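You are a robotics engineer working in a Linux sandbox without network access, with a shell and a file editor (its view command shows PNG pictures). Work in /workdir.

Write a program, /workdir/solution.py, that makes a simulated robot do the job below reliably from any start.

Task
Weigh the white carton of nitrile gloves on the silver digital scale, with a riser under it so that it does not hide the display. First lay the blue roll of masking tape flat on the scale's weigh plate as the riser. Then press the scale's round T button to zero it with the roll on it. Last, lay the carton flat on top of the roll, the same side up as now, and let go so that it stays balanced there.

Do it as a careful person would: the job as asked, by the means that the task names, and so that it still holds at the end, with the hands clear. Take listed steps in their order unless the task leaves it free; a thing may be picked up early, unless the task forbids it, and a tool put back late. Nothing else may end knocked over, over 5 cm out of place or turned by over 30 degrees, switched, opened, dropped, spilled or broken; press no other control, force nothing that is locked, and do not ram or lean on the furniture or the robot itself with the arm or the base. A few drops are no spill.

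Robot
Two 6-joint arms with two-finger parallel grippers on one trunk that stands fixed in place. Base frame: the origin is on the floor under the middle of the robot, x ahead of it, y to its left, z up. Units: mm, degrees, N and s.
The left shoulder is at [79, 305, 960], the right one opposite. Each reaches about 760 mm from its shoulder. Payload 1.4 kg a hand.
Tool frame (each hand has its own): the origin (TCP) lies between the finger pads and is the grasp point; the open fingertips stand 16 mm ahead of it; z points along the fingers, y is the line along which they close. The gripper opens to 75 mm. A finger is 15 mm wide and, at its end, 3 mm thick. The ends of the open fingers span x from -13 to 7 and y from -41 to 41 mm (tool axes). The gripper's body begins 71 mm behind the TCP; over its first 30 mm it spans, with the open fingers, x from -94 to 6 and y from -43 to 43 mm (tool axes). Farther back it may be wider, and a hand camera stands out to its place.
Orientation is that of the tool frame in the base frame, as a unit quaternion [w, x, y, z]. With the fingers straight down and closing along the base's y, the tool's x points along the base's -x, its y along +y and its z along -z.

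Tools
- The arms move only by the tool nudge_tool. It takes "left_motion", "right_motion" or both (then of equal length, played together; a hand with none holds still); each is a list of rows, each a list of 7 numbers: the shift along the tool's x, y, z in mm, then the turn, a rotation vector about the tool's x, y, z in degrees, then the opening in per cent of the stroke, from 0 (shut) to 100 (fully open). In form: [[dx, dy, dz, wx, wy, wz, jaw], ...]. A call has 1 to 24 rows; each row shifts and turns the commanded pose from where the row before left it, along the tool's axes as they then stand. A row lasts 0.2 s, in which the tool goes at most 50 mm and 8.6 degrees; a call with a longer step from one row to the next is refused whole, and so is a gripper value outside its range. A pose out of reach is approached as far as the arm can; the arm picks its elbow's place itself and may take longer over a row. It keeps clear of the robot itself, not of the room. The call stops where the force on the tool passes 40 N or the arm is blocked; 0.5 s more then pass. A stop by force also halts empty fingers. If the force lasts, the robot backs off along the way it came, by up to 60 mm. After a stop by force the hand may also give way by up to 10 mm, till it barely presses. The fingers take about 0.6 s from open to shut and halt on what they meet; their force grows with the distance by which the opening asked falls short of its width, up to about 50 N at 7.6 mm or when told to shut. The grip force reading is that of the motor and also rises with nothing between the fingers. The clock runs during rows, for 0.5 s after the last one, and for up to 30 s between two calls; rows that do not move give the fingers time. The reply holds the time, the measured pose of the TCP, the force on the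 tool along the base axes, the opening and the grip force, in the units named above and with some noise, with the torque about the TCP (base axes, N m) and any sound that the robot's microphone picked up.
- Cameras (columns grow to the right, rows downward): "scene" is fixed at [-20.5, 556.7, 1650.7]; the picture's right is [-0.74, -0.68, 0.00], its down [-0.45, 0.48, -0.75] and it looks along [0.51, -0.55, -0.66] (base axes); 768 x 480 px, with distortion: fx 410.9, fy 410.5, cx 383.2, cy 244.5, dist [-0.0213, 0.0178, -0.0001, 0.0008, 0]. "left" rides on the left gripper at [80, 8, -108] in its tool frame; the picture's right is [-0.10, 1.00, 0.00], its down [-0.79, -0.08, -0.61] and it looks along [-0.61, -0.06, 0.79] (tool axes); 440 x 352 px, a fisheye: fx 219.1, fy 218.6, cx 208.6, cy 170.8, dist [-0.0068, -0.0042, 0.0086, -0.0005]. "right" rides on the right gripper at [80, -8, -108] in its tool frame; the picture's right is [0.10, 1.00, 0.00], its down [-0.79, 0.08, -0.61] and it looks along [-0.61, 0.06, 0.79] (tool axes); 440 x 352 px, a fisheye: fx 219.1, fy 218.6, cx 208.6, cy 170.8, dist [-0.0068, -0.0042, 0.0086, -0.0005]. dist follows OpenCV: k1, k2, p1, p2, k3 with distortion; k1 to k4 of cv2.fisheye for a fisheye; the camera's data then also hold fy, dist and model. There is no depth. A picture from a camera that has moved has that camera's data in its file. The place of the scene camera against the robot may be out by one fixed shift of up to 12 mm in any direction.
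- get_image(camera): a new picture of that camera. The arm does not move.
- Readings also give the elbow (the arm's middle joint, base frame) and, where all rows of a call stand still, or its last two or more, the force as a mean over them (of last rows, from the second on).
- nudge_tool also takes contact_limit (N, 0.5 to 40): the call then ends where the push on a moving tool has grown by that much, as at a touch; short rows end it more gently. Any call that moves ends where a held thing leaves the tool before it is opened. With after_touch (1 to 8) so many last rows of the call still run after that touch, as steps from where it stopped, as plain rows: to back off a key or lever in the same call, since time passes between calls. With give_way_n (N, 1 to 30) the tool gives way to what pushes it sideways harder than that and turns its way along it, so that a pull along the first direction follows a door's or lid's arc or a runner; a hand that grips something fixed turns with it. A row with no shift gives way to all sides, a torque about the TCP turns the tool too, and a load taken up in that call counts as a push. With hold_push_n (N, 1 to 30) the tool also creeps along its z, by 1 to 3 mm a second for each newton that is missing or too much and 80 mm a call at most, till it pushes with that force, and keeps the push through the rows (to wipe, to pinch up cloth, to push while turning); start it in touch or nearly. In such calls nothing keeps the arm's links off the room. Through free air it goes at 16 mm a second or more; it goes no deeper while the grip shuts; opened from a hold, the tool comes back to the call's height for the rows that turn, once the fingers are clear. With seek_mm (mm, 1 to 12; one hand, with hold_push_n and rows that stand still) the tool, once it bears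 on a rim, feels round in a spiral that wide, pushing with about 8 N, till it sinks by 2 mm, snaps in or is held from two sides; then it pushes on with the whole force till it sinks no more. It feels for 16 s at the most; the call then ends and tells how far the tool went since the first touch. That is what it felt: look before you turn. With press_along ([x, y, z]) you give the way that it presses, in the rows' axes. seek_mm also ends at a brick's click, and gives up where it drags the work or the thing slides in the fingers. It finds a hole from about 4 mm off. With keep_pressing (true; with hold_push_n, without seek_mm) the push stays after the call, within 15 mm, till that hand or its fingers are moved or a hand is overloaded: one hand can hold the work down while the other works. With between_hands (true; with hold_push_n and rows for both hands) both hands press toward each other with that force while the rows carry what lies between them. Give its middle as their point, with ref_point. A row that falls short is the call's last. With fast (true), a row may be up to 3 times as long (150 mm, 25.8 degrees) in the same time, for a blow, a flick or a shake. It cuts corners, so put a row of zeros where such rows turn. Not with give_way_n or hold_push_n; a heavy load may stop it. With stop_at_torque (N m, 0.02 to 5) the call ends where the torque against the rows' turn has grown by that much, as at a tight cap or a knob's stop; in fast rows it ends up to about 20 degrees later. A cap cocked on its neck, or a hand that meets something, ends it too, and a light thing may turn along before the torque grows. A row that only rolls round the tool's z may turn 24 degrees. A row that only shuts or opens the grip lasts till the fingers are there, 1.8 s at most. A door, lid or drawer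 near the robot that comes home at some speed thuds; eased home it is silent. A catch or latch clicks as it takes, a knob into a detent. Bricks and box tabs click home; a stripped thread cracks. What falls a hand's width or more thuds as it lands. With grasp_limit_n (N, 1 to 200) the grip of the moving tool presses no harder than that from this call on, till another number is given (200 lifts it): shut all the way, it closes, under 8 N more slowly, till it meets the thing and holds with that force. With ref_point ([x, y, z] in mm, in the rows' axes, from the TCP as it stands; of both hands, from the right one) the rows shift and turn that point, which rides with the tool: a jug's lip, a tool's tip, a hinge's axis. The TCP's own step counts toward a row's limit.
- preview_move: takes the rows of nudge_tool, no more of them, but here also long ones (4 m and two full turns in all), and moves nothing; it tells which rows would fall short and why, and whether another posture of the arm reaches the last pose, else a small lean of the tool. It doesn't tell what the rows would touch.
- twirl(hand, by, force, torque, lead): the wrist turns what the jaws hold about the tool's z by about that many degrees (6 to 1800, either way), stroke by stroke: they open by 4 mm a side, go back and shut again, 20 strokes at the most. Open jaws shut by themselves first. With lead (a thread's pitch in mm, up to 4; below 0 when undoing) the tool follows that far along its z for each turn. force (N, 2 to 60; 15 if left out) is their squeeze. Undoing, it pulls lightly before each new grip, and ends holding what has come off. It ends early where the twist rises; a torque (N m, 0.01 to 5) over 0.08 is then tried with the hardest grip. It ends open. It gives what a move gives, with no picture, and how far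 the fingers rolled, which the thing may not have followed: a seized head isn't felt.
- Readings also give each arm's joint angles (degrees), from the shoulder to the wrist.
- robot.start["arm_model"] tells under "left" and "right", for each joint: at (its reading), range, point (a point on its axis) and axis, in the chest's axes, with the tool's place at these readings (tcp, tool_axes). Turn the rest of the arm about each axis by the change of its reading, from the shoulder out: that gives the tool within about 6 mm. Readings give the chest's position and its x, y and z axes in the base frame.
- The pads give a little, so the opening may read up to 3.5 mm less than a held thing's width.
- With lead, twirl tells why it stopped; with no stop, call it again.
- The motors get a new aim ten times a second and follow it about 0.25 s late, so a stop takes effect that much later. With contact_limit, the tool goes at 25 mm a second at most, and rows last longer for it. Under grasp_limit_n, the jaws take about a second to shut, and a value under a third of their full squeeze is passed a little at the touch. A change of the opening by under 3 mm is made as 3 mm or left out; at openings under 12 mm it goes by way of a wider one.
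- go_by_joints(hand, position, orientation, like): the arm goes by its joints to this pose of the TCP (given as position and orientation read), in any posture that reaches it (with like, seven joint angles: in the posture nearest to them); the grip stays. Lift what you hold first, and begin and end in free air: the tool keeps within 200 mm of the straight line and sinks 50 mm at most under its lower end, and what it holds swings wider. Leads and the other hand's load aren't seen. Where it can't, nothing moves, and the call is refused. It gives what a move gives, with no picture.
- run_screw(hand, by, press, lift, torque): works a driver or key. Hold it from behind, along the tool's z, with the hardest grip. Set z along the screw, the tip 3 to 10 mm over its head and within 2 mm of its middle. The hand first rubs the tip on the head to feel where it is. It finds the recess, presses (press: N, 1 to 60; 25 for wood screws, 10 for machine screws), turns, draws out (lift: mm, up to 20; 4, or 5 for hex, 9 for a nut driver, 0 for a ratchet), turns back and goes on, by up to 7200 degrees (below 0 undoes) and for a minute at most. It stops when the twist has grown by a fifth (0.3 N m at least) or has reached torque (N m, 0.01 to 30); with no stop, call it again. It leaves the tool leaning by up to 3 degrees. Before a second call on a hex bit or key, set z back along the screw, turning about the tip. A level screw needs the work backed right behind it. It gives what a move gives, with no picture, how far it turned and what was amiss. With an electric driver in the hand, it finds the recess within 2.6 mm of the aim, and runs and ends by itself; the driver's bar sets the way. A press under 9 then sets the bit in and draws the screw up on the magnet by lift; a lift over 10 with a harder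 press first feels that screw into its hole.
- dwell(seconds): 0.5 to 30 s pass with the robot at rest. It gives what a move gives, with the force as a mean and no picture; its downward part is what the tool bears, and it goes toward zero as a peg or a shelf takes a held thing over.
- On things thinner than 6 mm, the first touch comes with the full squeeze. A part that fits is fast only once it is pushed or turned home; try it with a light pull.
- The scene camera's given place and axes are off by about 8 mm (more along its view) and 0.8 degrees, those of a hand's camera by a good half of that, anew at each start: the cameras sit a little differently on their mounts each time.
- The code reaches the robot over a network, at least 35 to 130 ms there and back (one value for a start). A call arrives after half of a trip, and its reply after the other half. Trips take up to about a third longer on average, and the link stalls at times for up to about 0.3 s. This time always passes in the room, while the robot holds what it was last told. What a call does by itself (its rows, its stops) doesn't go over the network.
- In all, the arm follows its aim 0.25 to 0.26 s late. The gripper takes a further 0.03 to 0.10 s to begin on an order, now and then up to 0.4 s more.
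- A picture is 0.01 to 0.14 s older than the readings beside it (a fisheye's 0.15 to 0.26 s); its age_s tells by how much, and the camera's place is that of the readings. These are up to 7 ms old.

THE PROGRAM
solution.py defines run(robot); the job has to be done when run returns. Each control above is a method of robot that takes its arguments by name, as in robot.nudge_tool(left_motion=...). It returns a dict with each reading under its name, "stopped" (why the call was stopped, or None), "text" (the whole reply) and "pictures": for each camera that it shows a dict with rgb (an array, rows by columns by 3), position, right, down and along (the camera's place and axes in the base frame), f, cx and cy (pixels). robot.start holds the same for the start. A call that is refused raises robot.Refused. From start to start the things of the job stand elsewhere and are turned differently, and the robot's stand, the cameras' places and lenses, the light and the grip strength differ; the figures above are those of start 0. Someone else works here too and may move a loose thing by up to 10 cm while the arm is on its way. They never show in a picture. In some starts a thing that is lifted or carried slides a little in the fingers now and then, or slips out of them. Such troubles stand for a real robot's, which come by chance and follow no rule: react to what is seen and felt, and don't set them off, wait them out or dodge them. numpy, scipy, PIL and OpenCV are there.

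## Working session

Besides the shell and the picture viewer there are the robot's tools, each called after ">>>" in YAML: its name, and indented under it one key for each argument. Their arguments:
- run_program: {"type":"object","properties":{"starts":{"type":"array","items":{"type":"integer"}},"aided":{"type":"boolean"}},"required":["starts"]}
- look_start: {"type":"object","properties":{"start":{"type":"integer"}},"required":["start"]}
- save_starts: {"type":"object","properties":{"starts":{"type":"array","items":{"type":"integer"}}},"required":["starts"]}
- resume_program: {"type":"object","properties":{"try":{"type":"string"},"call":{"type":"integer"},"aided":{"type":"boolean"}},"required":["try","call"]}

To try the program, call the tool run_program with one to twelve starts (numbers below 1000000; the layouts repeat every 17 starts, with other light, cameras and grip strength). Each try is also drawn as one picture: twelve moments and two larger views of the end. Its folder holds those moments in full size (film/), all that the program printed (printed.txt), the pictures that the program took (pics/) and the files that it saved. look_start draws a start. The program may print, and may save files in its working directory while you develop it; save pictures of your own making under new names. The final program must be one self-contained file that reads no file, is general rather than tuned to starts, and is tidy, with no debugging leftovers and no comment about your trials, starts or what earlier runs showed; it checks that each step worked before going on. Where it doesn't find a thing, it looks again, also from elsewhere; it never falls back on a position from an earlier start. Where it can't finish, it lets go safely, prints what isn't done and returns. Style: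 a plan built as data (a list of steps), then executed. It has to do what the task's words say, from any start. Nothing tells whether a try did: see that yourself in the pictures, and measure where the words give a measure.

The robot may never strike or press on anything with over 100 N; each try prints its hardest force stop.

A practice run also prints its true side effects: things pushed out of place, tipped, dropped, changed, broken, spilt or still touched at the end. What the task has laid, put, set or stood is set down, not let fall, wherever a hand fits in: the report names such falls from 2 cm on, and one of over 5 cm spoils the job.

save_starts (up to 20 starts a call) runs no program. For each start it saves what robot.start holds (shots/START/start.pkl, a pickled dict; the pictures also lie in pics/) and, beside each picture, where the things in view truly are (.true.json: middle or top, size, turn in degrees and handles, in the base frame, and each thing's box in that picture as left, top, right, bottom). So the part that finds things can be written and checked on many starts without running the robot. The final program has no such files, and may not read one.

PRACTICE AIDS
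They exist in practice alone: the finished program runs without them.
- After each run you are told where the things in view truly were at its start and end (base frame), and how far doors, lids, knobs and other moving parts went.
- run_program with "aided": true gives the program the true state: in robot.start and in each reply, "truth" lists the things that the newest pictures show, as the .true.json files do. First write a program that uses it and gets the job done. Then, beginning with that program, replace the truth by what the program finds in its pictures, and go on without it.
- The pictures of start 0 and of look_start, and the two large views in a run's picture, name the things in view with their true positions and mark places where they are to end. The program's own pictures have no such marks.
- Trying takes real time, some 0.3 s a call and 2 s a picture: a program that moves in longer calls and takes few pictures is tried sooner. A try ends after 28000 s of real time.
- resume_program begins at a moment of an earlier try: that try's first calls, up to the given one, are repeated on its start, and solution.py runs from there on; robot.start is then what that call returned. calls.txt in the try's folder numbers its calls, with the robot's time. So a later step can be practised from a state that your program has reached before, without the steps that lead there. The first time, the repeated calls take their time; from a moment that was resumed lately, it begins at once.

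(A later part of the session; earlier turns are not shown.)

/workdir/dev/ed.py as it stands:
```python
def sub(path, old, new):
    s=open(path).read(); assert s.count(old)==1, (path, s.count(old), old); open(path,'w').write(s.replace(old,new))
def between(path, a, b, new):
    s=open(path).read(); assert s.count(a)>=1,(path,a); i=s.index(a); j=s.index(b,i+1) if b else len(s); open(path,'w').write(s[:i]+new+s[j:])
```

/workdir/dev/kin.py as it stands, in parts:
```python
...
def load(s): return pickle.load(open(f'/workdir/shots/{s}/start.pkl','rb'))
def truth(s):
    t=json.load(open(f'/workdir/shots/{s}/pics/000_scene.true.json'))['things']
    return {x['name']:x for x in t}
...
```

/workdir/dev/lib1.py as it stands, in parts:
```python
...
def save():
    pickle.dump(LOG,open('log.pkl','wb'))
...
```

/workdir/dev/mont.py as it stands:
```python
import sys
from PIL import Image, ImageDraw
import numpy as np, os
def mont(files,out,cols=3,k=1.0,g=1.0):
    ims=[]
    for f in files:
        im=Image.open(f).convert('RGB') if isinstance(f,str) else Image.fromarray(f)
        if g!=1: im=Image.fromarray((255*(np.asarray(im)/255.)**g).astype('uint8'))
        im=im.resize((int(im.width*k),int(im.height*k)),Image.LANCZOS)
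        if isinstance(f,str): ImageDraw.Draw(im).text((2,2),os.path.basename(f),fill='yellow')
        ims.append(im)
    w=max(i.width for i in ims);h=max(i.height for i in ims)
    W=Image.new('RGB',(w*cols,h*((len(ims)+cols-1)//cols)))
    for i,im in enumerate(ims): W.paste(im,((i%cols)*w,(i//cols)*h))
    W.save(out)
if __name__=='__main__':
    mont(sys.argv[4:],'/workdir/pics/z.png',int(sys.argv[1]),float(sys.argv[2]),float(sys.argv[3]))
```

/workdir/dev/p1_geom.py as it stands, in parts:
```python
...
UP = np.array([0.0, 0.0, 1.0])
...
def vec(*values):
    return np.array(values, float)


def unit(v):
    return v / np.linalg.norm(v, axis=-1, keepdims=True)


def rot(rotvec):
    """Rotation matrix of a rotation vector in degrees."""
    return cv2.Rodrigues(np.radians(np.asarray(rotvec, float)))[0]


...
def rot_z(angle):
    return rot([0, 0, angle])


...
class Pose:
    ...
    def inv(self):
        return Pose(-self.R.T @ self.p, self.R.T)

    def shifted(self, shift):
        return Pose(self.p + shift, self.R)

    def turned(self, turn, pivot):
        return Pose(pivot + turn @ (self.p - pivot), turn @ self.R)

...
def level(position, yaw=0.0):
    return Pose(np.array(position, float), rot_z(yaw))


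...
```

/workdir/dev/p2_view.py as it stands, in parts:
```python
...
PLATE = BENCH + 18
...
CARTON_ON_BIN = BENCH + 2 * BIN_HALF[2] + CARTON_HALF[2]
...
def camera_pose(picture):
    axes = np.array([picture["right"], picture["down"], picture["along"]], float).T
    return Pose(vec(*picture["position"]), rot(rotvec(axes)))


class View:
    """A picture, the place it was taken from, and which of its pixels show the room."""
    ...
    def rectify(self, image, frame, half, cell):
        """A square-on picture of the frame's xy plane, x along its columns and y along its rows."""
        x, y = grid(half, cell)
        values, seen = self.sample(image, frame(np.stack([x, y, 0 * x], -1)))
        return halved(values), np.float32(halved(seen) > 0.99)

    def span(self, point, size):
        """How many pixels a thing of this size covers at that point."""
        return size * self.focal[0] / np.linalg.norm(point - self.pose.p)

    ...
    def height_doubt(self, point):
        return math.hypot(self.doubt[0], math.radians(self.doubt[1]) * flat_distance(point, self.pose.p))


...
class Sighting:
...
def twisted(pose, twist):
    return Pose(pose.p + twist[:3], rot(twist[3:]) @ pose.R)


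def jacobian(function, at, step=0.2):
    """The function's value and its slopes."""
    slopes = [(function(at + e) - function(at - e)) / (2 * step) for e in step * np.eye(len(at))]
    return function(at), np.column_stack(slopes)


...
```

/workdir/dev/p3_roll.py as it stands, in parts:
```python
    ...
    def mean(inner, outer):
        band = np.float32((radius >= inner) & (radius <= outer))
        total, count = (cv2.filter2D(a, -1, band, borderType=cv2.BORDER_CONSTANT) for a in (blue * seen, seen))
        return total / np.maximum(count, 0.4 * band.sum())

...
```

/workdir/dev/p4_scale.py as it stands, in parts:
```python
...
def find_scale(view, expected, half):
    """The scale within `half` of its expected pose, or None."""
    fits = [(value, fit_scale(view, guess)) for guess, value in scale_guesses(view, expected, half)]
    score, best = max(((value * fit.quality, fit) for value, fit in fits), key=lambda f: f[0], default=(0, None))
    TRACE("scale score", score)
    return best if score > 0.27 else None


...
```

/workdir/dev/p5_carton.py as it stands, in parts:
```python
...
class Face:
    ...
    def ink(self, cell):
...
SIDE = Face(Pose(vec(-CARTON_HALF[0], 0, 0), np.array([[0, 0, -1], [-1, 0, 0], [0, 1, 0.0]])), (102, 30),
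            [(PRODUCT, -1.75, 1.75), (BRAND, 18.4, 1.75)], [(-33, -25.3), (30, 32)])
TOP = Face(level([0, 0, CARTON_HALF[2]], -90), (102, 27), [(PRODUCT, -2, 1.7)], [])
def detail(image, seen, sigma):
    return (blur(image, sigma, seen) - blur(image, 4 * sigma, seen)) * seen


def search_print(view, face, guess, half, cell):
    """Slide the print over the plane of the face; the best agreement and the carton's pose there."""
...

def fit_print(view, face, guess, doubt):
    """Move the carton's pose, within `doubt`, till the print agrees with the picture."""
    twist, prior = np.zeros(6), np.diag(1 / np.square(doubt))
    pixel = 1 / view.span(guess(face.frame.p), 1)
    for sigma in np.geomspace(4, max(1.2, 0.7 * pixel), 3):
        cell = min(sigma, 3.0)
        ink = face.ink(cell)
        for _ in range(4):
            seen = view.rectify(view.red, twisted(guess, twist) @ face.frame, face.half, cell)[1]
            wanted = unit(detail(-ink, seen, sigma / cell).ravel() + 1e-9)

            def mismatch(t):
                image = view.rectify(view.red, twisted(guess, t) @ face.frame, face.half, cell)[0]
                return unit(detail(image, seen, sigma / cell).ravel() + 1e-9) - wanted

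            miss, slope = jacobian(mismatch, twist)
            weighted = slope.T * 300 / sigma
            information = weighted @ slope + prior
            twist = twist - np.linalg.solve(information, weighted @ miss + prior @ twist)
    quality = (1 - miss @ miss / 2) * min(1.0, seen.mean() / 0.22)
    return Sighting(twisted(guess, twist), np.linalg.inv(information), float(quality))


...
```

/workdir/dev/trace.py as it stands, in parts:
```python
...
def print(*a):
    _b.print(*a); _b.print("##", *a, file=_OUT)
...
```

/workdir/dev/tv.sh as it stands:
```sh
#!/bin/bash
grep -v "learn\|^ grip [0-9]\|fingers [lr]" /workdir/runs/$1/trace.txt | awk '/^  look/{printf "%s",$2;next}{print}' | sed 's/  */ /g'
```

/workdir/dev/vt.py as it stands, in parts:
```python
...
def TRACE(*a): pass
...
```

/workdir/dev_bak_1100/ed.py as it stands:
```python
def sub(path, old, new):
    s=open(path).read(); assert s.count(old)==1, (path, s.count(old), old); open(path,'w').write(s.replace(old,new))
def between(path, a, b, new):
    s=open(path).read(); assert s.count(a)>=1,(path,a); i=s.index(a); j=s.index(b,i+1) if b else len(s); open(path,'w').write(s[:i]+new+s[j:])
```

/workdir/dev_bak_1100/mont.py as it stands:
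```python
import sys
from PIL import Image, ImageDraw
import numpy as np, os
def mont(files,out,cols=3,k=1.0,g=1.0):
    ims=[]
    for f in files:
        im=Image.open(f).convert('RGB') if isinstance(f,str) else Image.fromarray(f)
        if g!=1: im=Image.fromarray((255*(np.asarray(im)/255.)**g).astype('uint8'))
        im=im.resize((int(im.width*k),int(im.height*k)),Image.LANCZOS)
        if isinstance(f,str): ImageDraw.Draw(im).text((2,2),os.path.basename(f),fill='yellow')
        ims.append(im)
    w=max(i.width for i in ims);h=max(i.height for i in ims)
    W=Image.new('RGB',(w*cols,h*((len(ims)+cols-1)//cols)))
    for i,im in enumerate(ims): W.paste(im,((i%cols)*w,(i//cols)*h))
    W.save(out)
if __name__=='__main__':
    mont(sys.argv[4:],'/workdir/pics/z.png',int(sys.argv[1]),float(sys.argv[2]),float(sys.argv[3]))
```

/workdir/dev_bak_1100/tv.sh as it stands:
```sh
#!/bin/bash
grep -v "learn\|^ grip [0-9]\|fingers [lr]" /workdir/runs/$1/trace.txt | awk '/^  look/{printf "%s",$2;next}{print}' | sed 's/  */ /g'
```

```bash
cd /workdir/dev; python3 ev.py 025 | cut -c1-420; ./tv.sh 025_start62 | grep -v surprise | sed -n '1,6p;/STEP zero/,$p' | head -60 | cut -c1-140
```

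```text
025_start57 scale jump [ 5. 34.] | w[29, 29]click | left [-6. 84. 0] -20 False | carton jump [35. 20.] | left [-16. 84.  0] -20 False | carton jump [-34. -22.] | t122 err [-1.7  0.3 12.3]
025_start58 w[29, 29]click | left [14. 84. 0] -20 False
025_start59 t39 err [ 44.2 140.6  -2.9] | lay the roll on the weigh plate: the left arm was stopped (stopped in row 7 (left hand): the held thing left the t | w[28, 29]click | left [14. 84. 0] -20 False
025_start60 w[31, 32]click | right [14. 84. 0] -15 False
025_start61 w[28, 29]click | left [14. 84. 0] -20 False
025_start62 no carton@the | roll slid [-1.3, 3.8, 5.6] [0.1, -1.1, -0.0] q0.79 | w[29, 29]click | no carton@carton | None | no carton@carton | None | no carton@carton | None | no carton@carton | None | no carton@carton | None | no carton@carton | None | no carton@carton | None | no carton@carton | None | no carton@carton | lay the carton on the roll: no grip on the carton is within reach. | no carton@carton | None | 
025_start63 scale jump [-40.  13.] | no scale@roll | w[28, 29]click | left [14. 84. 0] -20 False
025_start64 roll jump [32.  7.] | roll slid [0.7, -1.2, 1.1] [-3.1, -2.8, 0.0] q0.76 | w[29, 29]click | left [14. 84. 0] -20 False | carton jump [31.  8.] | left [ 4. 84. 0] -20 False | carton jump [-31.  -8.] | carton jump [31. 10.] | carton jump [-34.  -6.] | carton jump [32.  7.] | carton slid [-7.5, 2.9, -0.5] [0.1, -0.0, -3.3] q0.98 | carton slid [-8.7, -1.3, -0.2] [0.1, -0.2, -4.0] q0.98
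025_start65 roll slid [13.1, 0.1, -13.7] [3.8, -3.9, 0.0] q0.92 | roll jump [-55.  13.] | t89 err [ 6.3  2.2 15.6] | no scale@scale | w[29, 30]click | right [14. 84. 0] -15 False
025_start66 no scale@scale | w[29, 29]click | no carton@carton | right [ 14. -84.  0] 20 False | t140 err [-11.4  -2.   86.6] | lay the carton on the roll: the right hand was held up on its way. | right [ 4. 88. 0] -15 False | t226 err [-1.8 -3.4 14.7]
025_start67 w[29, 29]click | right [ -6. -84.  0] 15 False | scale jump [34. 16.] | lay the carton on the roll: the roll has shifted. | scale jump [-33. -15.] | roll slid [-0.8, 2.6, -4.1] [5.2, -0.5, -0.0] q0.77 | no scale@roll | w[29, 29]click | right [-26. -84.  0] 5 False | right [ -6. -88.  0] 15 False
025_start68 no scale@scale | roll jump [-52.   1.] | zero the scale with its T button: the roll has shifted. | no scale@roll | w[29, 29]click | left [14. 84. 0] -20 False | carton jump [ 29. -15.] | carton jump [-32.  19.] | carton jump [ 32. -14.]
STEP look over the bench real 0
 scale score 0.56
 found scale [583.9 -18.3 960.1] [-0.3 0.4 -1] q0.93
 found roll [579.9 243.2 939.7] [-0.3 -0.1 -0] q0.78
 print [0.67 0.49]
 print [0.65 0.56]
STEP zero the scale with its T button real 93
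 t63 l [453 -23 1049] err [-0 -1.2 1.8] [-0 0 -0.3] sl35 w0.0 
#10 scale score 0.38
 found scale [598.9 -4.3 960.6] [-0.2 -1 1.2] q0.70
 t65 l [490 -58 1005] err [0.4 0.5 1.4] [-0.2 -0 0.2] sl24 w0.0 
#11 scale score 0.28
 found scale [596.1 -3.3 958.6] [-0.4 -0 0.6] q0.50
 t67 l [489 -55 992] err [-1.3 -0.2 -9.4] [0.6 0.7 -0.1] sl33 w0.0 
 t68 l [489 -55 992] err [-0.8 2.7 -2.8] [0.5 0.3 -0.1] sl33 w0.0 
 t69 l [489 -55 992] err [0.7 -1.3 2.7] [-0.3 -0.4 -0.1] sl33 w0.0 
 t70 l [489 -55 992] err [-0.9 -0.2 -1] [0 0.2 -0.3] sl33 w0.0 
#12 scale score 0.29
 found scale [597.2 -2.4 958.3] [-0.1 -0.3 0.6] q0.56
 t71 l [489 -55 987] err [0 -1.3 0.7] [-0.3 -0.3 0.1] sl36 w0.0 
 t73 l [489 -55 966] err [2.7 -1.7 13.4] [-1 -1.5 -0] sl46 w0.0 click
#13 t75 l [489 -55 1003] err [-0.3 0.7 3.6] [-0.2 -0.5 0] sl28 w0.0 
 t76 l [451 -23 1048] err [2.1 -2.1 3.2] [-0.4 -0.4 0.2] sl36 w0.0 
#14 scale score 0.35
 found scale [597.5 -0.5 959.2] [0.8 -0.7 1.6] q0.64
 t79 l [440 87 1092] err [-1.2 -1.7 5.4] [-0.4 -0.4 -0.2] sl12 w0.0 
#15 scale score 0.48
 found scale [596.3 2.9 955.1] [0.3 0.7 1.3] q0.80
 found roll [603.4 -6.8 956.8] [-1.8 -0.5 0] q0.99
 offset [6.18 -7.87 -0.8]
 width [np.float64(29.25), np.float64(29.25)] click
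STEP lay the carton on the roll real 123
 print [0.68 0.49]
 print [0.57 0.32]
 print [0.56 0.37]
 found carton NONE
 print [0.64 0.32]
 print [0.6 0.32]
 print [0.58 0.59]
 found carton NONE
 print [0.64 0.4]
 print [0.63 0.64]
 print [0.61 0.33]
 found carton NONE
 grip plan None
 t90 l [247 119 1170] err [-0.8 -0.8 0.1] [-0.3 -0.3 -0.2] sl4 w0.0 
#16 print [0.37 0.66]
 print [0.34 0.68]
 print [0.33 0.68]
 found carton NONE
 print [0.68 0.49]
 print [0.66 0.68]
 print [0.63 0.33]
 found carton NONE
 print [0.73 0.75]
 found carton [773.7 -386.1 1039.8] [-1 -0.4 -2.6] q0.75
 shift [-0.38 0.31 0] 0.28
 grip plan None
 t96 l [247 119 1170] err [1 -0.5 -5] [0.7 0.8 -0.1] sl4 w0.0 
#17 print [0.32 0.67]
```

```bash
cd /workdir/dev; ./tv.sh 025_start66 | grep -v surprise | sed -n '1,6p;/STEP lay the carton/,$p' | head -130 | cut -c1-140
```

```text
STEP look over the bench real 0
 scale score 0.51
 found scale [551.3 -8.4 969.3] [-0.7 0.5 -0.2] q0.90
 found roll [509.7 212.4 945.5] [-0.4 0.3 -0] q0.64
 print [0.82 0.84]
 found carton [650.6 -284.8 1102.3] [-0.7 -0 -0.1] q0.84
STEP lay the carton on the roll real 117
 print [0.64 0.44]
 print [0.63 0.43]
 print [0.63 0.56]
 found carton NONE
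 print [0.63 0.46]
 print [0.6 0.43]
 print [0.59 0.48]
 found carton NONE
 print [0.59 0.48]
 print [0.57 0.56]
 print [0.57 0.24]
 found carton NONE
 grip plan ('right', array([ 14., -84., 0.]), 20, False)
 t87 l [301 397 1030] err [-0 0.5 -1.7] [-0 -0.2 0.5] sl33 w0.0 
 t91 r [439 -73 1094] err [-0.3 -0.4 1.7] [0.2 -0.5 0.1] sl10 w75.0 
#16 scale score 0.42
 found scale [551.3 -19.1 942.8] [-0 2.3 -3.9] q0.79
 found roll [562 -19.7 957.7] [0.8 -0.5 -0] q0.97
 offset [-0.37 -2.34 0.05]
 t97 r [310 -372 1130] err [1.2 0.3 -0.4] [0.1 -0.1 -0] sl13 w75.0 
 t104 r [492 -424 1098] err [0.6 -0.8 -3] [-0.1 0.4 0] sl27 w75.0 
 print [0.82 0.84]
 found carton [651.2 -285.6 1101.9] [-0.7 0 -0.2] q0.84
 shift [0 -0.01 0] -0.1
#17 found carton [668 -273.4 1108.1] [3.1 2.4 -1.3] q0.98
 t108 r [548 -397 1100] err [1.6 -0.6 0.9] [-0.1 -0 0.2] sl25 w75.0 
 print [0.82 0.84]
 found carton [645.6 -276.7 1106.2] [-0.5 0.1 0.2] q0.84
 shift [-0.34 0.74 0] 0.27
#18 found carton [659.5 -264.3 1098.7] [0.5 1.5 0.1] q0.99
 t111 r [546 -396 1099] err [1.3 -0.2 -2.4] [-0.2 0.2 -0] sl24 w75.0 
 t113 r [629 -405 1099] err [-1.1 0.6 4.4] [-0.3 -0.3 0] sl24 w75.0 
 t114 r [634 -398 1099] err [-0.2 0.2 2.3] [0.2 -0.4 -0.3] sl24 w75.0 
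#19 found carton [655.2 -261.5 1100.2] [-0.1 0.6 1.1] q0.98
 miss [2.13 -1.98 0.4]
 t116 r [639 -388 1098] err [0.2 0 -0.1] [0 -0.1 -0.1] sl24 w75.0 
#20 found carton [656.5 -263 1097.7] [-0 0.5 0.6] q0.98
 miss [0.85 0.91 0.19]
 t118 r [649 -374 1098] err [0.6 -0.1 0] [0.1 0.3 0.4] sl24 w75.0 
#21 found carton [656.6 -263.8 1097.8] [0 0.4 -0] q0.98
 miss [1.68 0.77 0.09]
 t119 r [658 -359 1098] err [-0.5 -0.7 -0.1] [-0 0.1 0] sl24 w75.0 
#22 found carton [656.9 -265.3 1097.8] [-0 0.3 -0.9] q0.98
 miss [0.52 0.92 -0.01]
#23 held carton [657.4 -264.4 1096.5] moved [0.4 0.9 -0.9] [-0.5 1.6 0.5] q0.97 w 64.0
 t124 r [658 -360 1098] err [0.2 0.8 1.8] [0 -0.4 0] sl25 w64.0 
 t127 r [656 -361 1158] err [0.5 -0.8 -1.4] [0 -0.3 -0] sl23 w64.0 
#24 held carton [657.4 -266.1 1156.3] moved [-0.1 0.1 -0.3] [0 0.3 0.1] q0.97 w 64.0
 t133 r [465 -77 1158] err [-2.2 2.4 3.2] [0.2 -0.3 0.4] sl25 w64.0 
#25 held carton [464.3 24.6 1161.5] moved [-3.1 3.9 -0.1] [0.1 0.2 1] q0.97 w 64.0
 found roll [568.6 -7.8 957.6] [0.9 -1.3 0] q0.99
 t136 r [565 -108 1158] err [0.8 -2.5 -3.6] [-0.2 0.7 -0.6] sl25 w64.0 
 t140 r [565 -108 1046] err [-11.4 -2 86.6] [3.4 -15.2 0.3] sl25 w64.0 
## While trying to lay the carton on the roll: the right hand was held up on its way.
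## This has not worked yet: lay the carton on the roll.
 t147 r [551 -110 1158] err [0.8 -0.9 2.1] [0 -0.6 0.1] sl25 w64.0 
 t156 r [659 -365 1158] err [-1 2.8 2.2] [-0.2 -0.5 0.3] sl23 w64.0 
 t159 r [659 -365 1108] err [-0.9 0.9 -3.6] [0.2 0.6 0.6] sl23 w64.0 
 t162 r [659 -365 1095] err [-1.4 -0.6 3.7] [-0.1 -0.5 0.2] sl23 w64.0 
 t165 r [657 -365 1099] err [0 0 0] [0 0 0] sl23 w64.0 relax 
 t169 r [630 -403 1098] err [0.9 -0.1 -3.9] [-0.1 0.4 -0] sl23 w75.0 
 t171 r [512 -398 1093] err [0.1 -0.6 -0.7] [-0.1 -0 0.2] sl22 w75.0 
STEP lay the carton on the roll real 277
 print [0.8 0.86]
 found carton [648 -280.9 1103.7] [-0.6 -0.1 -0.2] q0.86
 shift [-1.1 1.41 0] -0.15
 grip plan ('right', array([ 4., 88., 0.]), -15, False)
 t181 r [314 -356 1130] err [-0.9 0.1 1.5] [0 -0.3 -0.2] sl12 w75.0 
 t184 r [307 -220 1130] err [0 -1.3 -0.7] [-0.4 0.5 0.4] sl12 w75.0 
 t190 r [491 -161 1098] err [-1.9 -0.1 2.3] [0.5 -0.4 0] sl32 w75.0 
 print [0.8 0.86]
 found carton [647.7 -280.5 1103.8] [-0.6 -0.1 -0.2] q0.86
 shift [-1.14 1.44 0] -0.11
#26 found carton [659.1 -273.3 1094.7] [0.4 1.4 -0.9] q0.98
 t195 r [547 -141 1098] err [-1.4 -0.9 -0.4] [-0 0 0.2] sl32 w75.0 
 print [0.8 0.86]
 found carton [651 -285.9 1101.3] [-0.7 -0.1 -0.4] q0.86
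 shift [-0.98 0.96 0] -0.36
#27 found carton [657 -274.9 1097.2] [0.3 0.9 -0.3] q0.99
 t198 r [543 -144 1098] err [1.1 0.5 -2.7] [0.1 0.3 -0.1] sl32 w75.0 
 t200 r [617 -134 1098] err [-0.8 0 1.2] [0.1 -0 -0.2] sl32 w75.0 
 t201 r [622 -141 1098] err [0.5 0.3 1.3] [0.2 -0.2 0.2] sl32 w75.0 
#28 found carton [653 -274.8 1098.3] [0.3 0.2 -0.8] q0.98
 miss [3.42 0.03 0.61]
 t203 r [626 -150 1098] err [0.2 0.8 0] [0.1 -0.1 0.2] sl32 w75.0 
#29 found carton [653.1 -274.7 1097.8] [0.2 0.2 -1] q0.98
 miss [-0.02 0.83 -0.04]
 t205 r [638 -165 1098] err [-0.8 -1.2 -0.4] [-0.2 0.3 0.2] sl32 w75.0 
#30 found carton [651.9 -274.9 1097.9] [0.1 0.2 -2.1] q0.98
 miss [-1.5 -0.94 -0.59]
 t206 r [646 -175 1098] err [-0 0.9 0.2] [-0.2 0.1 0.2] sl32 w75.0 
#31 found carton [651.4 -274.6 1098] [-0 0.2 -2.4] q0.98
 miss [0.16 0.67 0.19]
#32 held carton [653.1 -273.9 1096.6] moved [1.2 0.4 -0.6] [0.3 0.7 0.8] q0.98 w 64.0
 t211 r [647 -174 1097] err [0.8 -1.1 1.4] [-0.4 -0.1 -0.2] sl32 w64.0 
 t214 r [646 -175 1136] err [0.8 0 0.4] [-0.2 -0.1 -0.2] sl31 w64.0 
#33 held carton [652 -274.5 1136.5] moved [0.1 0.1 -0.3] [0 0.2 0.1] q0.98 w 64.0
 t218 r [519 50 1136] err [-2 2.7 -3.5] [-0 0.2 0.3] sl24 w64.0 
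#34 held carton [537.4 -45.2 1132.6] moved [-0 -0.1 0.2] [0 -0.2 -0.1] q0.98 w 64.0
 found roll [561.4 -14.6 957.2] [-0.1 -0.7 -0] q0.98
 t222 r [549 84 1136] err [2.1 -0 -4.9] [-0.6 0.4 -0.3] sl3 w64.0 
 t226 r [549 84 1046] err [-1.8 -3.4 14.7] [1.3 -1.1 -0.6] sl19 w64.0 
#35 held carton [558 -18.8 1058.3] moved [0 0 -0.1] [0 0.1 0] q0.98 w 64.0
 t228 r [549 84 1028] err [-0.6 -1.2 -5.9] [-1 0.6 -0.4] sl19 w64.0 
 t231 r [549 84 1028] err [0 -0.1 -5.3] [-0.5 0.3 -0] sl19 w64.0 
 t233 r [549 84 1028] err [-0.4 -0.1 -4.2] [-0.4 0.2 -0.1] sl19 w64.0 
 t235 r [549 84 1028] err [0.3 -0.1 -0.3] [0.2 -0 0] sl19 w64.0 
 t239 r [549 84 1013] err [-0 -0.2 4.1] [-0 -0.2 0] sl19 w64.0 
 t241 r [549 84 1017] err [0 0 0] [0 0 0] sl19 w64.0 relax 
 t245 r [523 117 1017] err [0.4 -0.3 1.1] [0.5 -0.1 0.1] sl15 w75.0 
 t247 r [414 114 1015] err [-0 0.6 -3.6] [-0.2 0.2 0.3] sl6 w75.0 
#36 found carton [566.9 -15.5 1016.4] [0.4 0.7 1.7] q0.98
 offset [6.08 -0.19 58.57]
STEP take the hands clear real 391
 t254 r [229 -102 1130] err [-0.2 -1.4 0.6] [-0 -0.2 0] sl12 w75.0 
 t259 r [301 -397 1030] err [0.4 0.2 0.5] [0.3 -0.1 -0] sl33 w75.0 
## Done: the carton lies on the roll on the zeroed scale.
```

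```bash
cd /workdir/dev; ./tv.sh 025_start62 | grep -v surprise | sed -n '1,22p' | cut -c1-140; ls /workdir/runs/025_start62/pics | head -5; ls /workdir/runs/025_start62/pics | grep scene | head -8; ls /workdir/runs/025_start66/pics | grep scene; python3 - <<'E'
from PIL import Image
import glob
ims=[]
for r in (62,66):
    f=sorted(glob.glob(f'/workdir/runs/025_start{r}/pics/*scene*.png'))
    for k in f[:3]: ims.append(Image.open(k).crop((330,110,590,310)).resize((520,400),Image.LANCZOS))
W=Image.new('RGB',(1560,800))
for i,im in enumerate(ims): W.paste(im,(i%3*520,i//3*400))
W.save('/tmp/a.png')
E
```

```text
STEP look over the bench real 0
 scale score 0.56
 found scale [583.9 -18.3 960.1] [-0.3 0.4 -1] q0.93
 found roll [579.9 243.2 939.7] [-0.3 -0.1 -0] q0.78
 print [0.67 0.49]
 print [0.65 0.56]
 print [0.6 0.54]
 found carton NONE
 print [0.73 0.74]
 found carton [780.1 -393.4 1035.6] [-1.2 -0.5 -2.9] q0.74
 shift [0 0 0] -0.0
STEP raise the hands real 8
 t6 l [305 299 1010] err [-0.6 -0.4 -1] [0 0.5 -0] sl6 w75.0 
 t10 l [301 397 1130] err [-0 0.4 1.3] [0.2 -0.5 0.5] sl14 w75.0 
 t12 r [308 -300 1010] err [-1.1 0.7 -0.2] [-0 0.1 0.1] sl6 w75.0 
 t15 r [301 -397 1130] err [0.4 1.1 1.1] [0 -0.4 0.2] sl14 w75.0 
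STEP find the scale, the roll and the carton real 24
STEP lay the roll on the weigh plate real 24
 t17 r [301 -397 1030] err [-0.6 -0.8 1.7] [-0.1 -0.3 -0.4] sl35 w75.0 
 t20 l [461 256 1075] err [1.1 -0.4 1.8] [-0.2 -0.2 -0.3] sl21 w75.0 
#0 found roll [578.4 251 930.9] [-2.4 0.2 -0] q0.99
 t23 l [430 75 1093] err [0.2 1.4 -0.9] [0.3 0 0.1] sl13 w75.0 
000_left.json
000_left.png
000_right.json
000_right.png
000_scene.json
000_scene.json
000_scene.png
001_scene.json
001_scene.png
071_scene.json
071_scene.png
075_scene.json
075_scene.png
000_scene.json
000_scene.png
001_scene.json
001_scene.png
071_scene.json
071_scene.png
082_scene.json
082_scene.png
085_scene.json
085_scene.png
151_scene.json
151_scene.png
159_scene.json
159_scene.png
162_scene.json
162_scene.png
```

View /tmp/a.png

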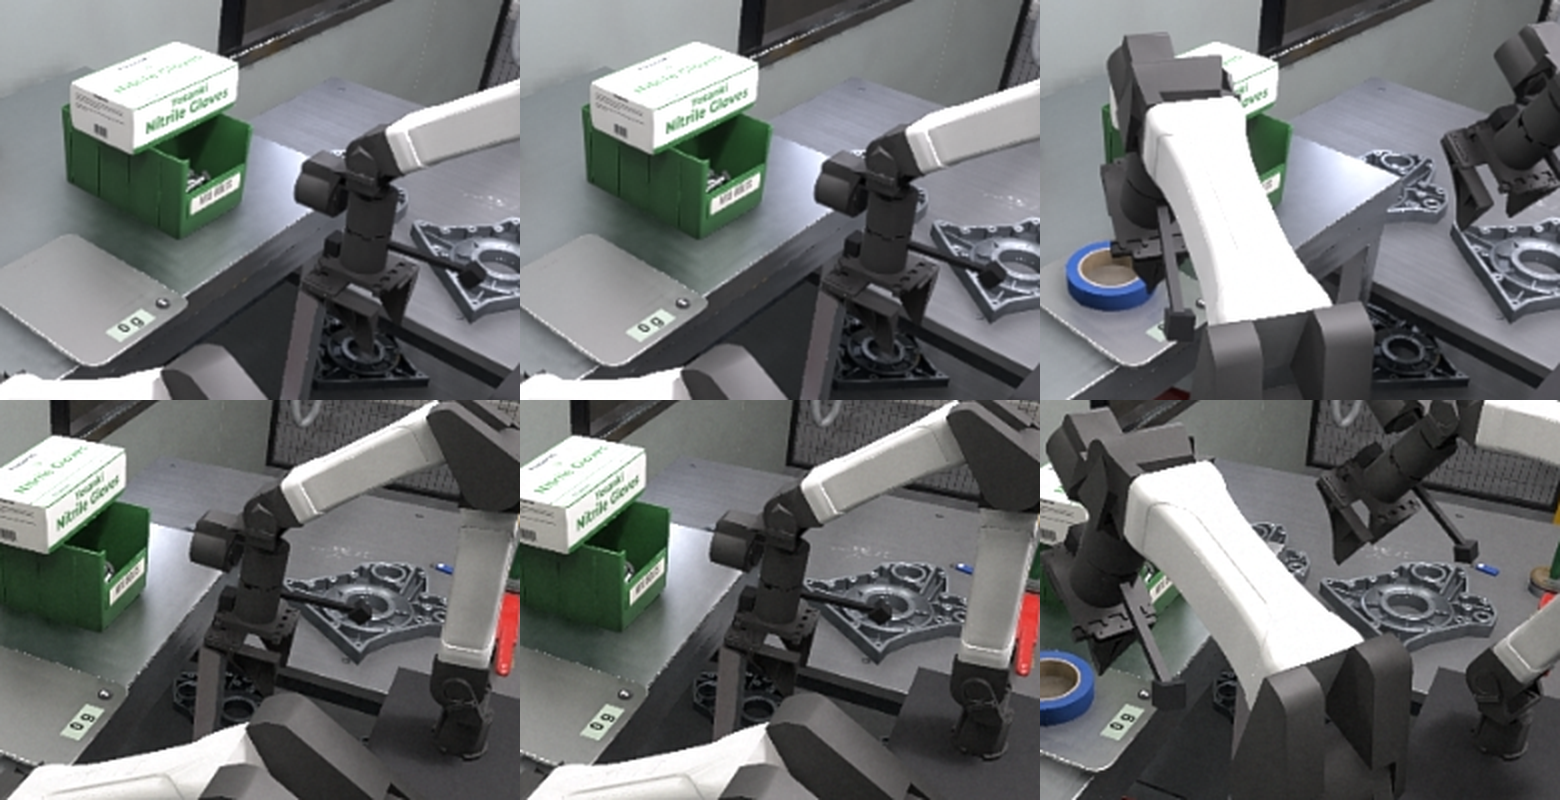

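>>> save_starts:
  starts: [57,58,59,60,61,62,63,64,65,66,67,68,69,70,71,72,73,74,75,76]

```text
shots/57: start.pkl, pics/000_scene.true.json, pics/000_right.true.json, pics/000_left.true.json
shots/58: start.pkl, pics/000_scene.true.json, pics/000_right.true.json, pics/000_left.true.json
shots/59: start.pkl, pics/000_scene.true.json, pics/000_right.true.json, pics/000_left.true.json
shots/60: start.pkl, pics/000_scene.true.json, pics/000_right.true.json, pics/000_left.true.json
shots/61: start.pkl, pics/000_scene.true.json, pics/000_right.true.json, pics/000_left.true.json
shots/62: start.pkl, pics/000_scene.true.json, pics/000_right.true.json, pics/000_left.true.json
shots/63: start.pkl, pics/000_scene.true.json, pics/000_right.true.json, pics/000_left.true.json
shots/64: start.pkl, pics/000_scene.true.json, pics/000_right.true.json, pics/000_left.true.json
shots/65: start.pkl, pics/000_scene.true.json, pics/000_right.true.json, pics/000_left.true.json
shots/66: start.pkl, pics/000_scene.true.json, pics/000_right.true.json, pics/000_left.true.json
shots/67: start.pkl, pics/000_scene.true.json, pics/000_right.true.json, pics/000_left.true.json
shots/68: start.pkl, pics/000_scene.true.json, pics/000_right.true.json, pics/000_left.true.json
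shots/69: start.pkl, pics/000_scene.true.json, pics/000_right.true.json, pics/000_left.true.json
shots/70: start.pkl, pics/000_scene.true.json, pics/000_right.true.json, pics/000_left.true.json
shots/71: start.pkl, pics/000_scene.true.json, pics/000_right.true.json, pics/000_left.true.json
shots/72: start.pkl, pics/000_scene.true.json, pics/000_right.true.json, pics/000_left.true.json
shots/73: start.pkl, pics/000_scene.true.json, pics/000_right.true.json, pics/000_left.true.json
shots/74: start.pkl, pics/000_scene.true.json, pics/000_right.true.json, pics/000_left.true.json
shots/75: start.pkl, pics/000_scene.true.json, pics/000_right.true.json, pics/000_left.true.json
shots/76: start.pkl, pics/000_scene.true.json, pics/000_right.true.json, pics/000_left.true.json
```

>>> save_starts:
  starts: [77,78,79,80,81,82,83,84,85,86,87,88,89,90,91,92,93,94,95,96]

```text
shots/77: start.pkl, pics/000_scene.true.json, pics/000_right.true.json, pics/000_left.true.json
shots/78: start.pkl, pics/000_scene.true.json, pics/000_right.true.json, pics/000_left.true.json
shots/79: start.pkl, pics/000_scene.true.json, pics/000_right.true.json, pics/000_left.true.json
shots/80: start.pkl, pics/000_scene.true.json, pics/000_right.true.json, pics/000_left.true.json
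shots/81: start.pkl, pics/000_scene.true.json, pics/000_right.true.json, pics/000_left.true.json
shots/82: start.pkl, pics/000_scene.true.json, pics/000_right.true.json, pics/000_left.true.json
shots/83: start.pkl, pics/000_scene.true.json, pics/000_right.true.json, pics/000_left.true.json
shots/84: start.pkl, pics/000_scene.true.json, pics/000_right.true.json, pics/000_left.true.json
shots/85: start.pkl, pics/000_scene.true.json, pics/000_right.true.json, pics/000_left.true.json
shots/86: start.pkl, pics/000_scene.true.json, pics/000_right.true.json, pics/000_left.true.json
shots/87: start.pkl, pics/000_scene.true.json, pics/000_right.true.json, pics/000_left.true.json
shots/88: start.pkl, pics/000_scene.true.json, pics/000_right.true.json, pics/000_left.true.json
shots/89: start.pkl, pics/000_scene.true.json, pics/000_right.true.json, pics/000_left.true.json
shots/90: start.pkl, pics/000_scene.true.json, pics/000_right.true.json, pics/000_left.true.json
shots/91: start.pkl, pics/000_scene.true.json, pics/000_right.true.json, pics/000_left.true.json
shots/92: start.pkl, pics/000_scene.true.json, pics/000_right.true.json, pics/000_left.true.json
shots/93: start.pkl, pics/000_scene.true.json, pics/000_right.true.json, pics/000_left.true.json
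shots/94: start.pkl, pics/000_scene.true.json, pics/000_right.true.json, pics/000_left.true.json
shots/95: start.pkl, pics/000_scene.true.json, pics/000_right.true.json, pics/000_left.true.json
shots/96: start.pkl, pics/000_scene.true.json, pics/000_right.true.json, pics/000_left.true.json
```

```bash
cd /workdir/dev; python3 - <<'E'
from ed import *
between('p5_carton.py','def fit_print',None,'''def fit_print(view, faces, guess, doubt):
    """Move the carton's pose, within `doubt`, till the print on these faces agrees with the picture."""
    twist, prior = np.zeros(6), np.diag(1 / np.square(doubt))
    pixel = 1 / view.span(guess(faces[0].frame.p), 1)
    for sigma in np.geomspace(4, max(1.2, 0.7 * pixel), 3):
        cell = min(sigma, 3.0)
        inks = [face.ink(cell) for face in faces]

        def flat(t):
            return zip(*(view.rectify(view.red, twisted(guess, t) @ face.frame, face.half, cell) for face in faces))

        def pattern(images):
            return np.concatenate([unit(detail(image, part, sigma / cell).ravel() + 1e-9)
                                   for image, part in zip(images, seen)])

        for _ in range(4):
            seen = list(flat(twist))[1]
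            printed = -pattern(inks)
            miss, slope = jacobian(lambda t: pattern(next(flat(t))) - printed, twist)
            weighted = slope.T * 300 / sigma
            information = weighted @ slope + prior
            twist = twist - np.linalg.solve(information, weighted @ miss + prior @ twist)
    quality = (1 - miss @ miss / (2 * len(faces))) * min(1.0, seen[0].mean() / 0.22)
    return Sighting(twisted(guess, twist), np.linalg.inv(information), float(quality))


def find_carton(view, faces, guess, half, depths=(0,), yaws=(0,), rolls=(0,)):
    """The carton, with the first of these faces within `half` of the guess in its own plane, or None."""
    normal = guess.R @ faces[0].frame.R[:, 2]
    tries = [guess.turned(rot_z(yaw) @ rot(normal * roll), guess.p).shifted(normal * depth)
             for depth in depths for yaw in yaws for roll in rolls]
    cell = 3.0 if max(half) > 100 else 2.0
    hits = sorted((search_print(view, faces[0], pose, half, cell) for pose in tries), key=lambda hit: -hit[0])
    for value, pose in hits[:3]:
        if value > 0.25:
            tilt = max(view.doubt[1], *rolls)
            found = fit_print(view, faces, pose, vec(40, 40, view.height_doubt(pose.p), tilt, tilt, 8))
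            TRACE("print", value, found.quality)
            if found.quality > 0.7:
                return found
    return None
''')
E
cat > fx.py <<'E'
from vt import *
import vt, multiprocessing as mp
cv2.setNumThreads(1)
def one(s):
    st=load(s);pic=st['pictures']['scene'];v=View(pic,camera_pose(pic),(15,.8));T=truth(s)
    c=vec(*T['box of nitrile gloves']['centre']);b=vec(*T['digital scale tare button']['centre']);sc=vec(b[0]+104,b[1]+55,PLATE)
    f=find_scale(v,level(WORK_AREA+PLATE*UP),WORK_HALF)
    g=level(WORK_AREA+CARTON_ON_BIN*UP)
    hits=sorted((search_print(v,TOP,g.turned(rot_z(y),g.p),WORK_HALF[::-1],3.) for y in range(-48,49,6)),key=lambda h:-h[0])
    val,pose=hits[0];out={}
    for n,faces in dict(top=[TOP],side=[SIDE],both=[TOP,SIDE]).items():
        r=fit_print(v,faces,pose,vec(40,40,v.height_doubt(pose.p),.8,.8,8));out[n]=(r.pose.p,r.pose.yaw,r.quality)
    return dict(s=s,c=c,sc=sc,cam=v.pose.p,scale=f and (f.pose.p,f.pose.yaw,f.quality),val=val,guess=(pose.p,pose.yaw),**out)
WORK_AREA, WORK_HALF = vec(620, 0, 0), (300, 560)
if __name__=='__main__':
    with mp.Pool(2) as P: R=P.map(one,range(int(sys.argv[1]),int(sys.argv[2])))
    pickle.dump(R,open(f'/tmp/fx{sys.argv[1]}.pkl','wb'))
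E
time timeout 560 python3 fx.py 0 77
```

```text
real	2m47.080s
user	4m44.722s
sys	0m29.476s
```

```bash
cd /workdir/dev; cat > fy.py <<'E'
import pickle,glob,numpy as np
R=sum((pickle.load(open(f,'rb')) for f in sorted(glob.glob('/tmp/fx[0-9]*.pkl'))),[])
print('no scale',[r['s'] for r in R if not r['scale']], 'val',np.percentile([r['val'] for r in R],[0,5,50]).round(2))
def ray(r,p,h): return r['cam']+(p-r['cam'])*(h-r['cam'][2])/(p[2]-r['cam'][2])
def st(n,E): E=np.array(E);print(f'  {n:22}mean',E.mean(0).round(1),'sd',E.std(0).round(1),'max',np.abs(E).max(0).round(1))
G=[r for r in R if r['scale']]
st('scale raw',[[*(r['scale'][0]-r['sc']),r['scale'][1]] for r in G]);st('scale ray',[ray(r,r['scale'][0],958)-r['sc'] for r in G])
for n in('top','side','both'):
    q=np.array([r[n][2] for r in R]);print(n,'q',np.sort(q)[:8].round(2),np.median(q).round(2),[R[i]['s'] for i in np.argsort(q)[:8]])
    H=[r for r in G if r[n][2]>.7]
    st('raw',[[*(r[n][0]-r['c']),r[n][1]] for r in H]);st('ray',[ray(r,r[n][0],1098)-r['c'] for r in H])
    st('rel raw-raw',[r[n][0]-r['c']-r['scale'][0]+r['sc'] for r in H])
    st('rel ray-raw',[ray(r,r[n][0],1098)-r['c']-r['scale'][0]+r['sc'] for r in H])
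    st('rel ray-ray',[ray(r,r[n][0],1098)-r['c']-ray(r,r['scale'][0],958)+r['sc'] for r in H])
    def rz(a): a=np.radians(a);return np.array([[np.cos(a),np.sin(a),0],[-np.sin(a),np.cos(a),0],[0,0,1]])
    st('rel raw in scale frame',[rz(r['scale'][1])@(r[n][0]-r['scale'][0])-r['c']+r['sc'] for r in H])
E
python3 fy.py
```

```text
no scale [2, 36, 42] val [0.67 0.78 0.86]
  scale raw             mean [-0.3  2.9 -1.4  0. ] sd [11.6 12.1 12.4  0.5] max [29.2 24.6 42.8  1.1]
  scale ray             mean [-0.7 -0.3  0. ] sd [13.1 13.6  0. ] max [36.4 35.6  0. ]
top q [0.49 0.82 0.82 0.85 0.85 0.85 0.85 0.87] 0.93 [62, 52, 42, 51, 66, 40, 43, 56]
  raw                   mean [-1.9 -0.5  1.6 -0.2] sd [11.4 10.3  7.2  0.5] max [29.3 25.1 19.1  1.7]
  ray                   mean [-0.5 -1.6  0. ] sd [13.4 13.5  0. ] max [39.7 33.6  0. ]
  rel raw-raw           mean [-1.7 -3.5  3. ] sd [5.9 6.5 8. ] max [17.  26.  24.2]
  rel ray-raw           mean [-0.3 -4.6  1.4] sd [ 9.4 10.1 12.4] max [26.5 42.1 42.8]
  rel ray-ray           mean [ 0.2 -1.4 -0. ] sd [3.3 4.7 0. ] max [ 8.2 12.8  0. ]
  rel raw in scale framemean [-1.8 -3.6  3. ] sd [5.6 6.4 8. ] max [15.9 25.5 24.2]
side q [0.15 0.47 0.69 0.84 0.9  0.9  0.91 0.91] 0.94 [62, 42, 27, 10, 63, 13, 46, 51]
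  raw                   mean [ 16.2  -0.  -19.6   0. ] sd [12.  20.4  9.2  0.6] max [46.3 42.7 42.8  1.5]
  ray                   mean [ 1.1 -1.7  0. ] sd [13.3 13.9  0. ] max [36.  34.5  0. ]
  rel raw-raw           mean [ 16.5  -3.  -18.4] sd [ 5.5 18.2  6.9] max [34.2 44.8 44.6]
  rel ray-raw           mean [ 1.3 -4.6  1.1] sd [ 9.3 10.6 12.3] max [27.7 43.3 42.8]
  rel ray-ray           mean [ 1.6 -1.6 -0. ] sd [3.4 5.2 0. ] max [10.1 15.1  0. ]
  rel raw in scale framemean [ 16.3  -3.  -18.4] sd [ 5.3 18.1  6.9] max [33.1 44.7 44.6]
both q [0.31 0.61 0.75 0.83 0.86 0.86 0.86 0.87] 0.89 [62, 42, 27, 10, 31, 13, 59, 33]
  raw                   mean [ 17.7  -2.1 -21.9   0.3] sd [11.4 24.5 10.1  0.8] max [47.  50.4 54.   1.9]
  ray                   mean [ 0.6 -1.1  0. ] sd [13.5 14.1  0. ] max [38.7 34.9  0. ]
  rel raw-raw           mean [ 17.9  -5.1 -20.5] sd [ 7.4 22.2  9.8] max [38.5 44.2 42.4]
  rel ray-raw           mean [ 0.8 -4.1  1.4] sd [ 9.3 10.8 12.4] max [27.1 44.5 42.8]
  rel ray-ray           mean [ 1.3 -0.9 -0. ] sd [3.2 5.6 0. ] max [ 9.4 14.4  0. ]
  rel raw in scale framemean [ 17.8  -5.2 -20.5] sd [ 7.1 22.1  9.8] max [40.  44.7 42.4]
```

```bash
cd /workdir/dev; cat > fz.py <<'E'
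from vt import *
R={r['s']:r for r in pickle.load(open('/tmp/fx0.pkl','rb'))}
rows=[]
for s in (62,42,27,10,66,1):
    r=R[s];st=load(s);pic=st['pictures']['scene'];v=View(pic,camera_pose(pic),(15,.8))
    g=level(*r['guess']);print(s,r['val'],(g.p-r['c']).round(),round(g.yaw),[(n,(r[n][0]-r['c']).round(),round(r[n][1],1),round(r[n][2],2)) for n in('top','side','both')])
    row=[]
    for f in (TOP,SIDE):
        im=v.rectify(v.red,g@f.frame,(120,45),0.5)[0][::-1];F=replace(f,half=(120,45));ink=F.ink(0.5)[::-1]
        o=np.dstack([im]*3).astype('uint8');e=cv2.Canny((ink*255).clip(0,255).astype('uint8'),100,200)>0;o2=o.copy();o2[e]=(255,0,0);row+=[o2]
    rows.append(np.hstack(row))
cv2.imwrite('/tmp/a.png',np.vstack(rows)[...,::-1])
E
python3 fz.py
```

```text
62 0.6735445857048035 [185. 774.   0.] 0 [('top', array([188., 771.,  -0.]), -0.4, 0.49), ('side', array([199., 773., -13.]), 1.6, 0.15), ('both', array([151., 774.,  19.]), 0.7, 0.31)]
42 0.7285012006759644 [32.  6.  0.] 0 [('top', array([32.,  6., -1.]), -0.6, 0.82), ('side', array([ 55.,  22., -19.]), -0.8, 0.47), ('both', array([ 50.,  18., -14.]), 0.3, 0.61)]
27 0.8706881999969482 [-19.   2.   0.] 0 [('top', array([ -9.,   5., -10.]), -0.7, 0.95), ('side', array([ 15.,  16., -33.]), -0.6, 0.69), ('both', array([ 11.,  15., -29.]), 0.8, 0.75)]
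10 0.8718804121017456 [11. -4.  0.] 0 [('top', array([ -7., -18.,  19.]), -0.8, 0.94), ('side', array([14.,  0., -4.]), -0.3, 0.84), ('both', array([13.,  0., -2.]), 0.5, 0.83)]
66 0.8199713230133057 [ 16. -21.   0.] 0 [('top', array([  8., -11.,   6.]), 0.0, 0.85), ('side', array([ 20., -28.,  -1.]), 0.6, 0.94), ('both', array([ 21., -32.,  -4.]), -0.2, 0.89)]
1 0.8574960827827454 [12. 23.  0.] 0 [('top', array([ 5., 15., 10.]), -0.5, 0.94), ('side', array([ 21.,  29., -14.]), -0.3, 0.93), ('both', array([ 22.,  31., -14.]), 0.7, 0.9)]
```

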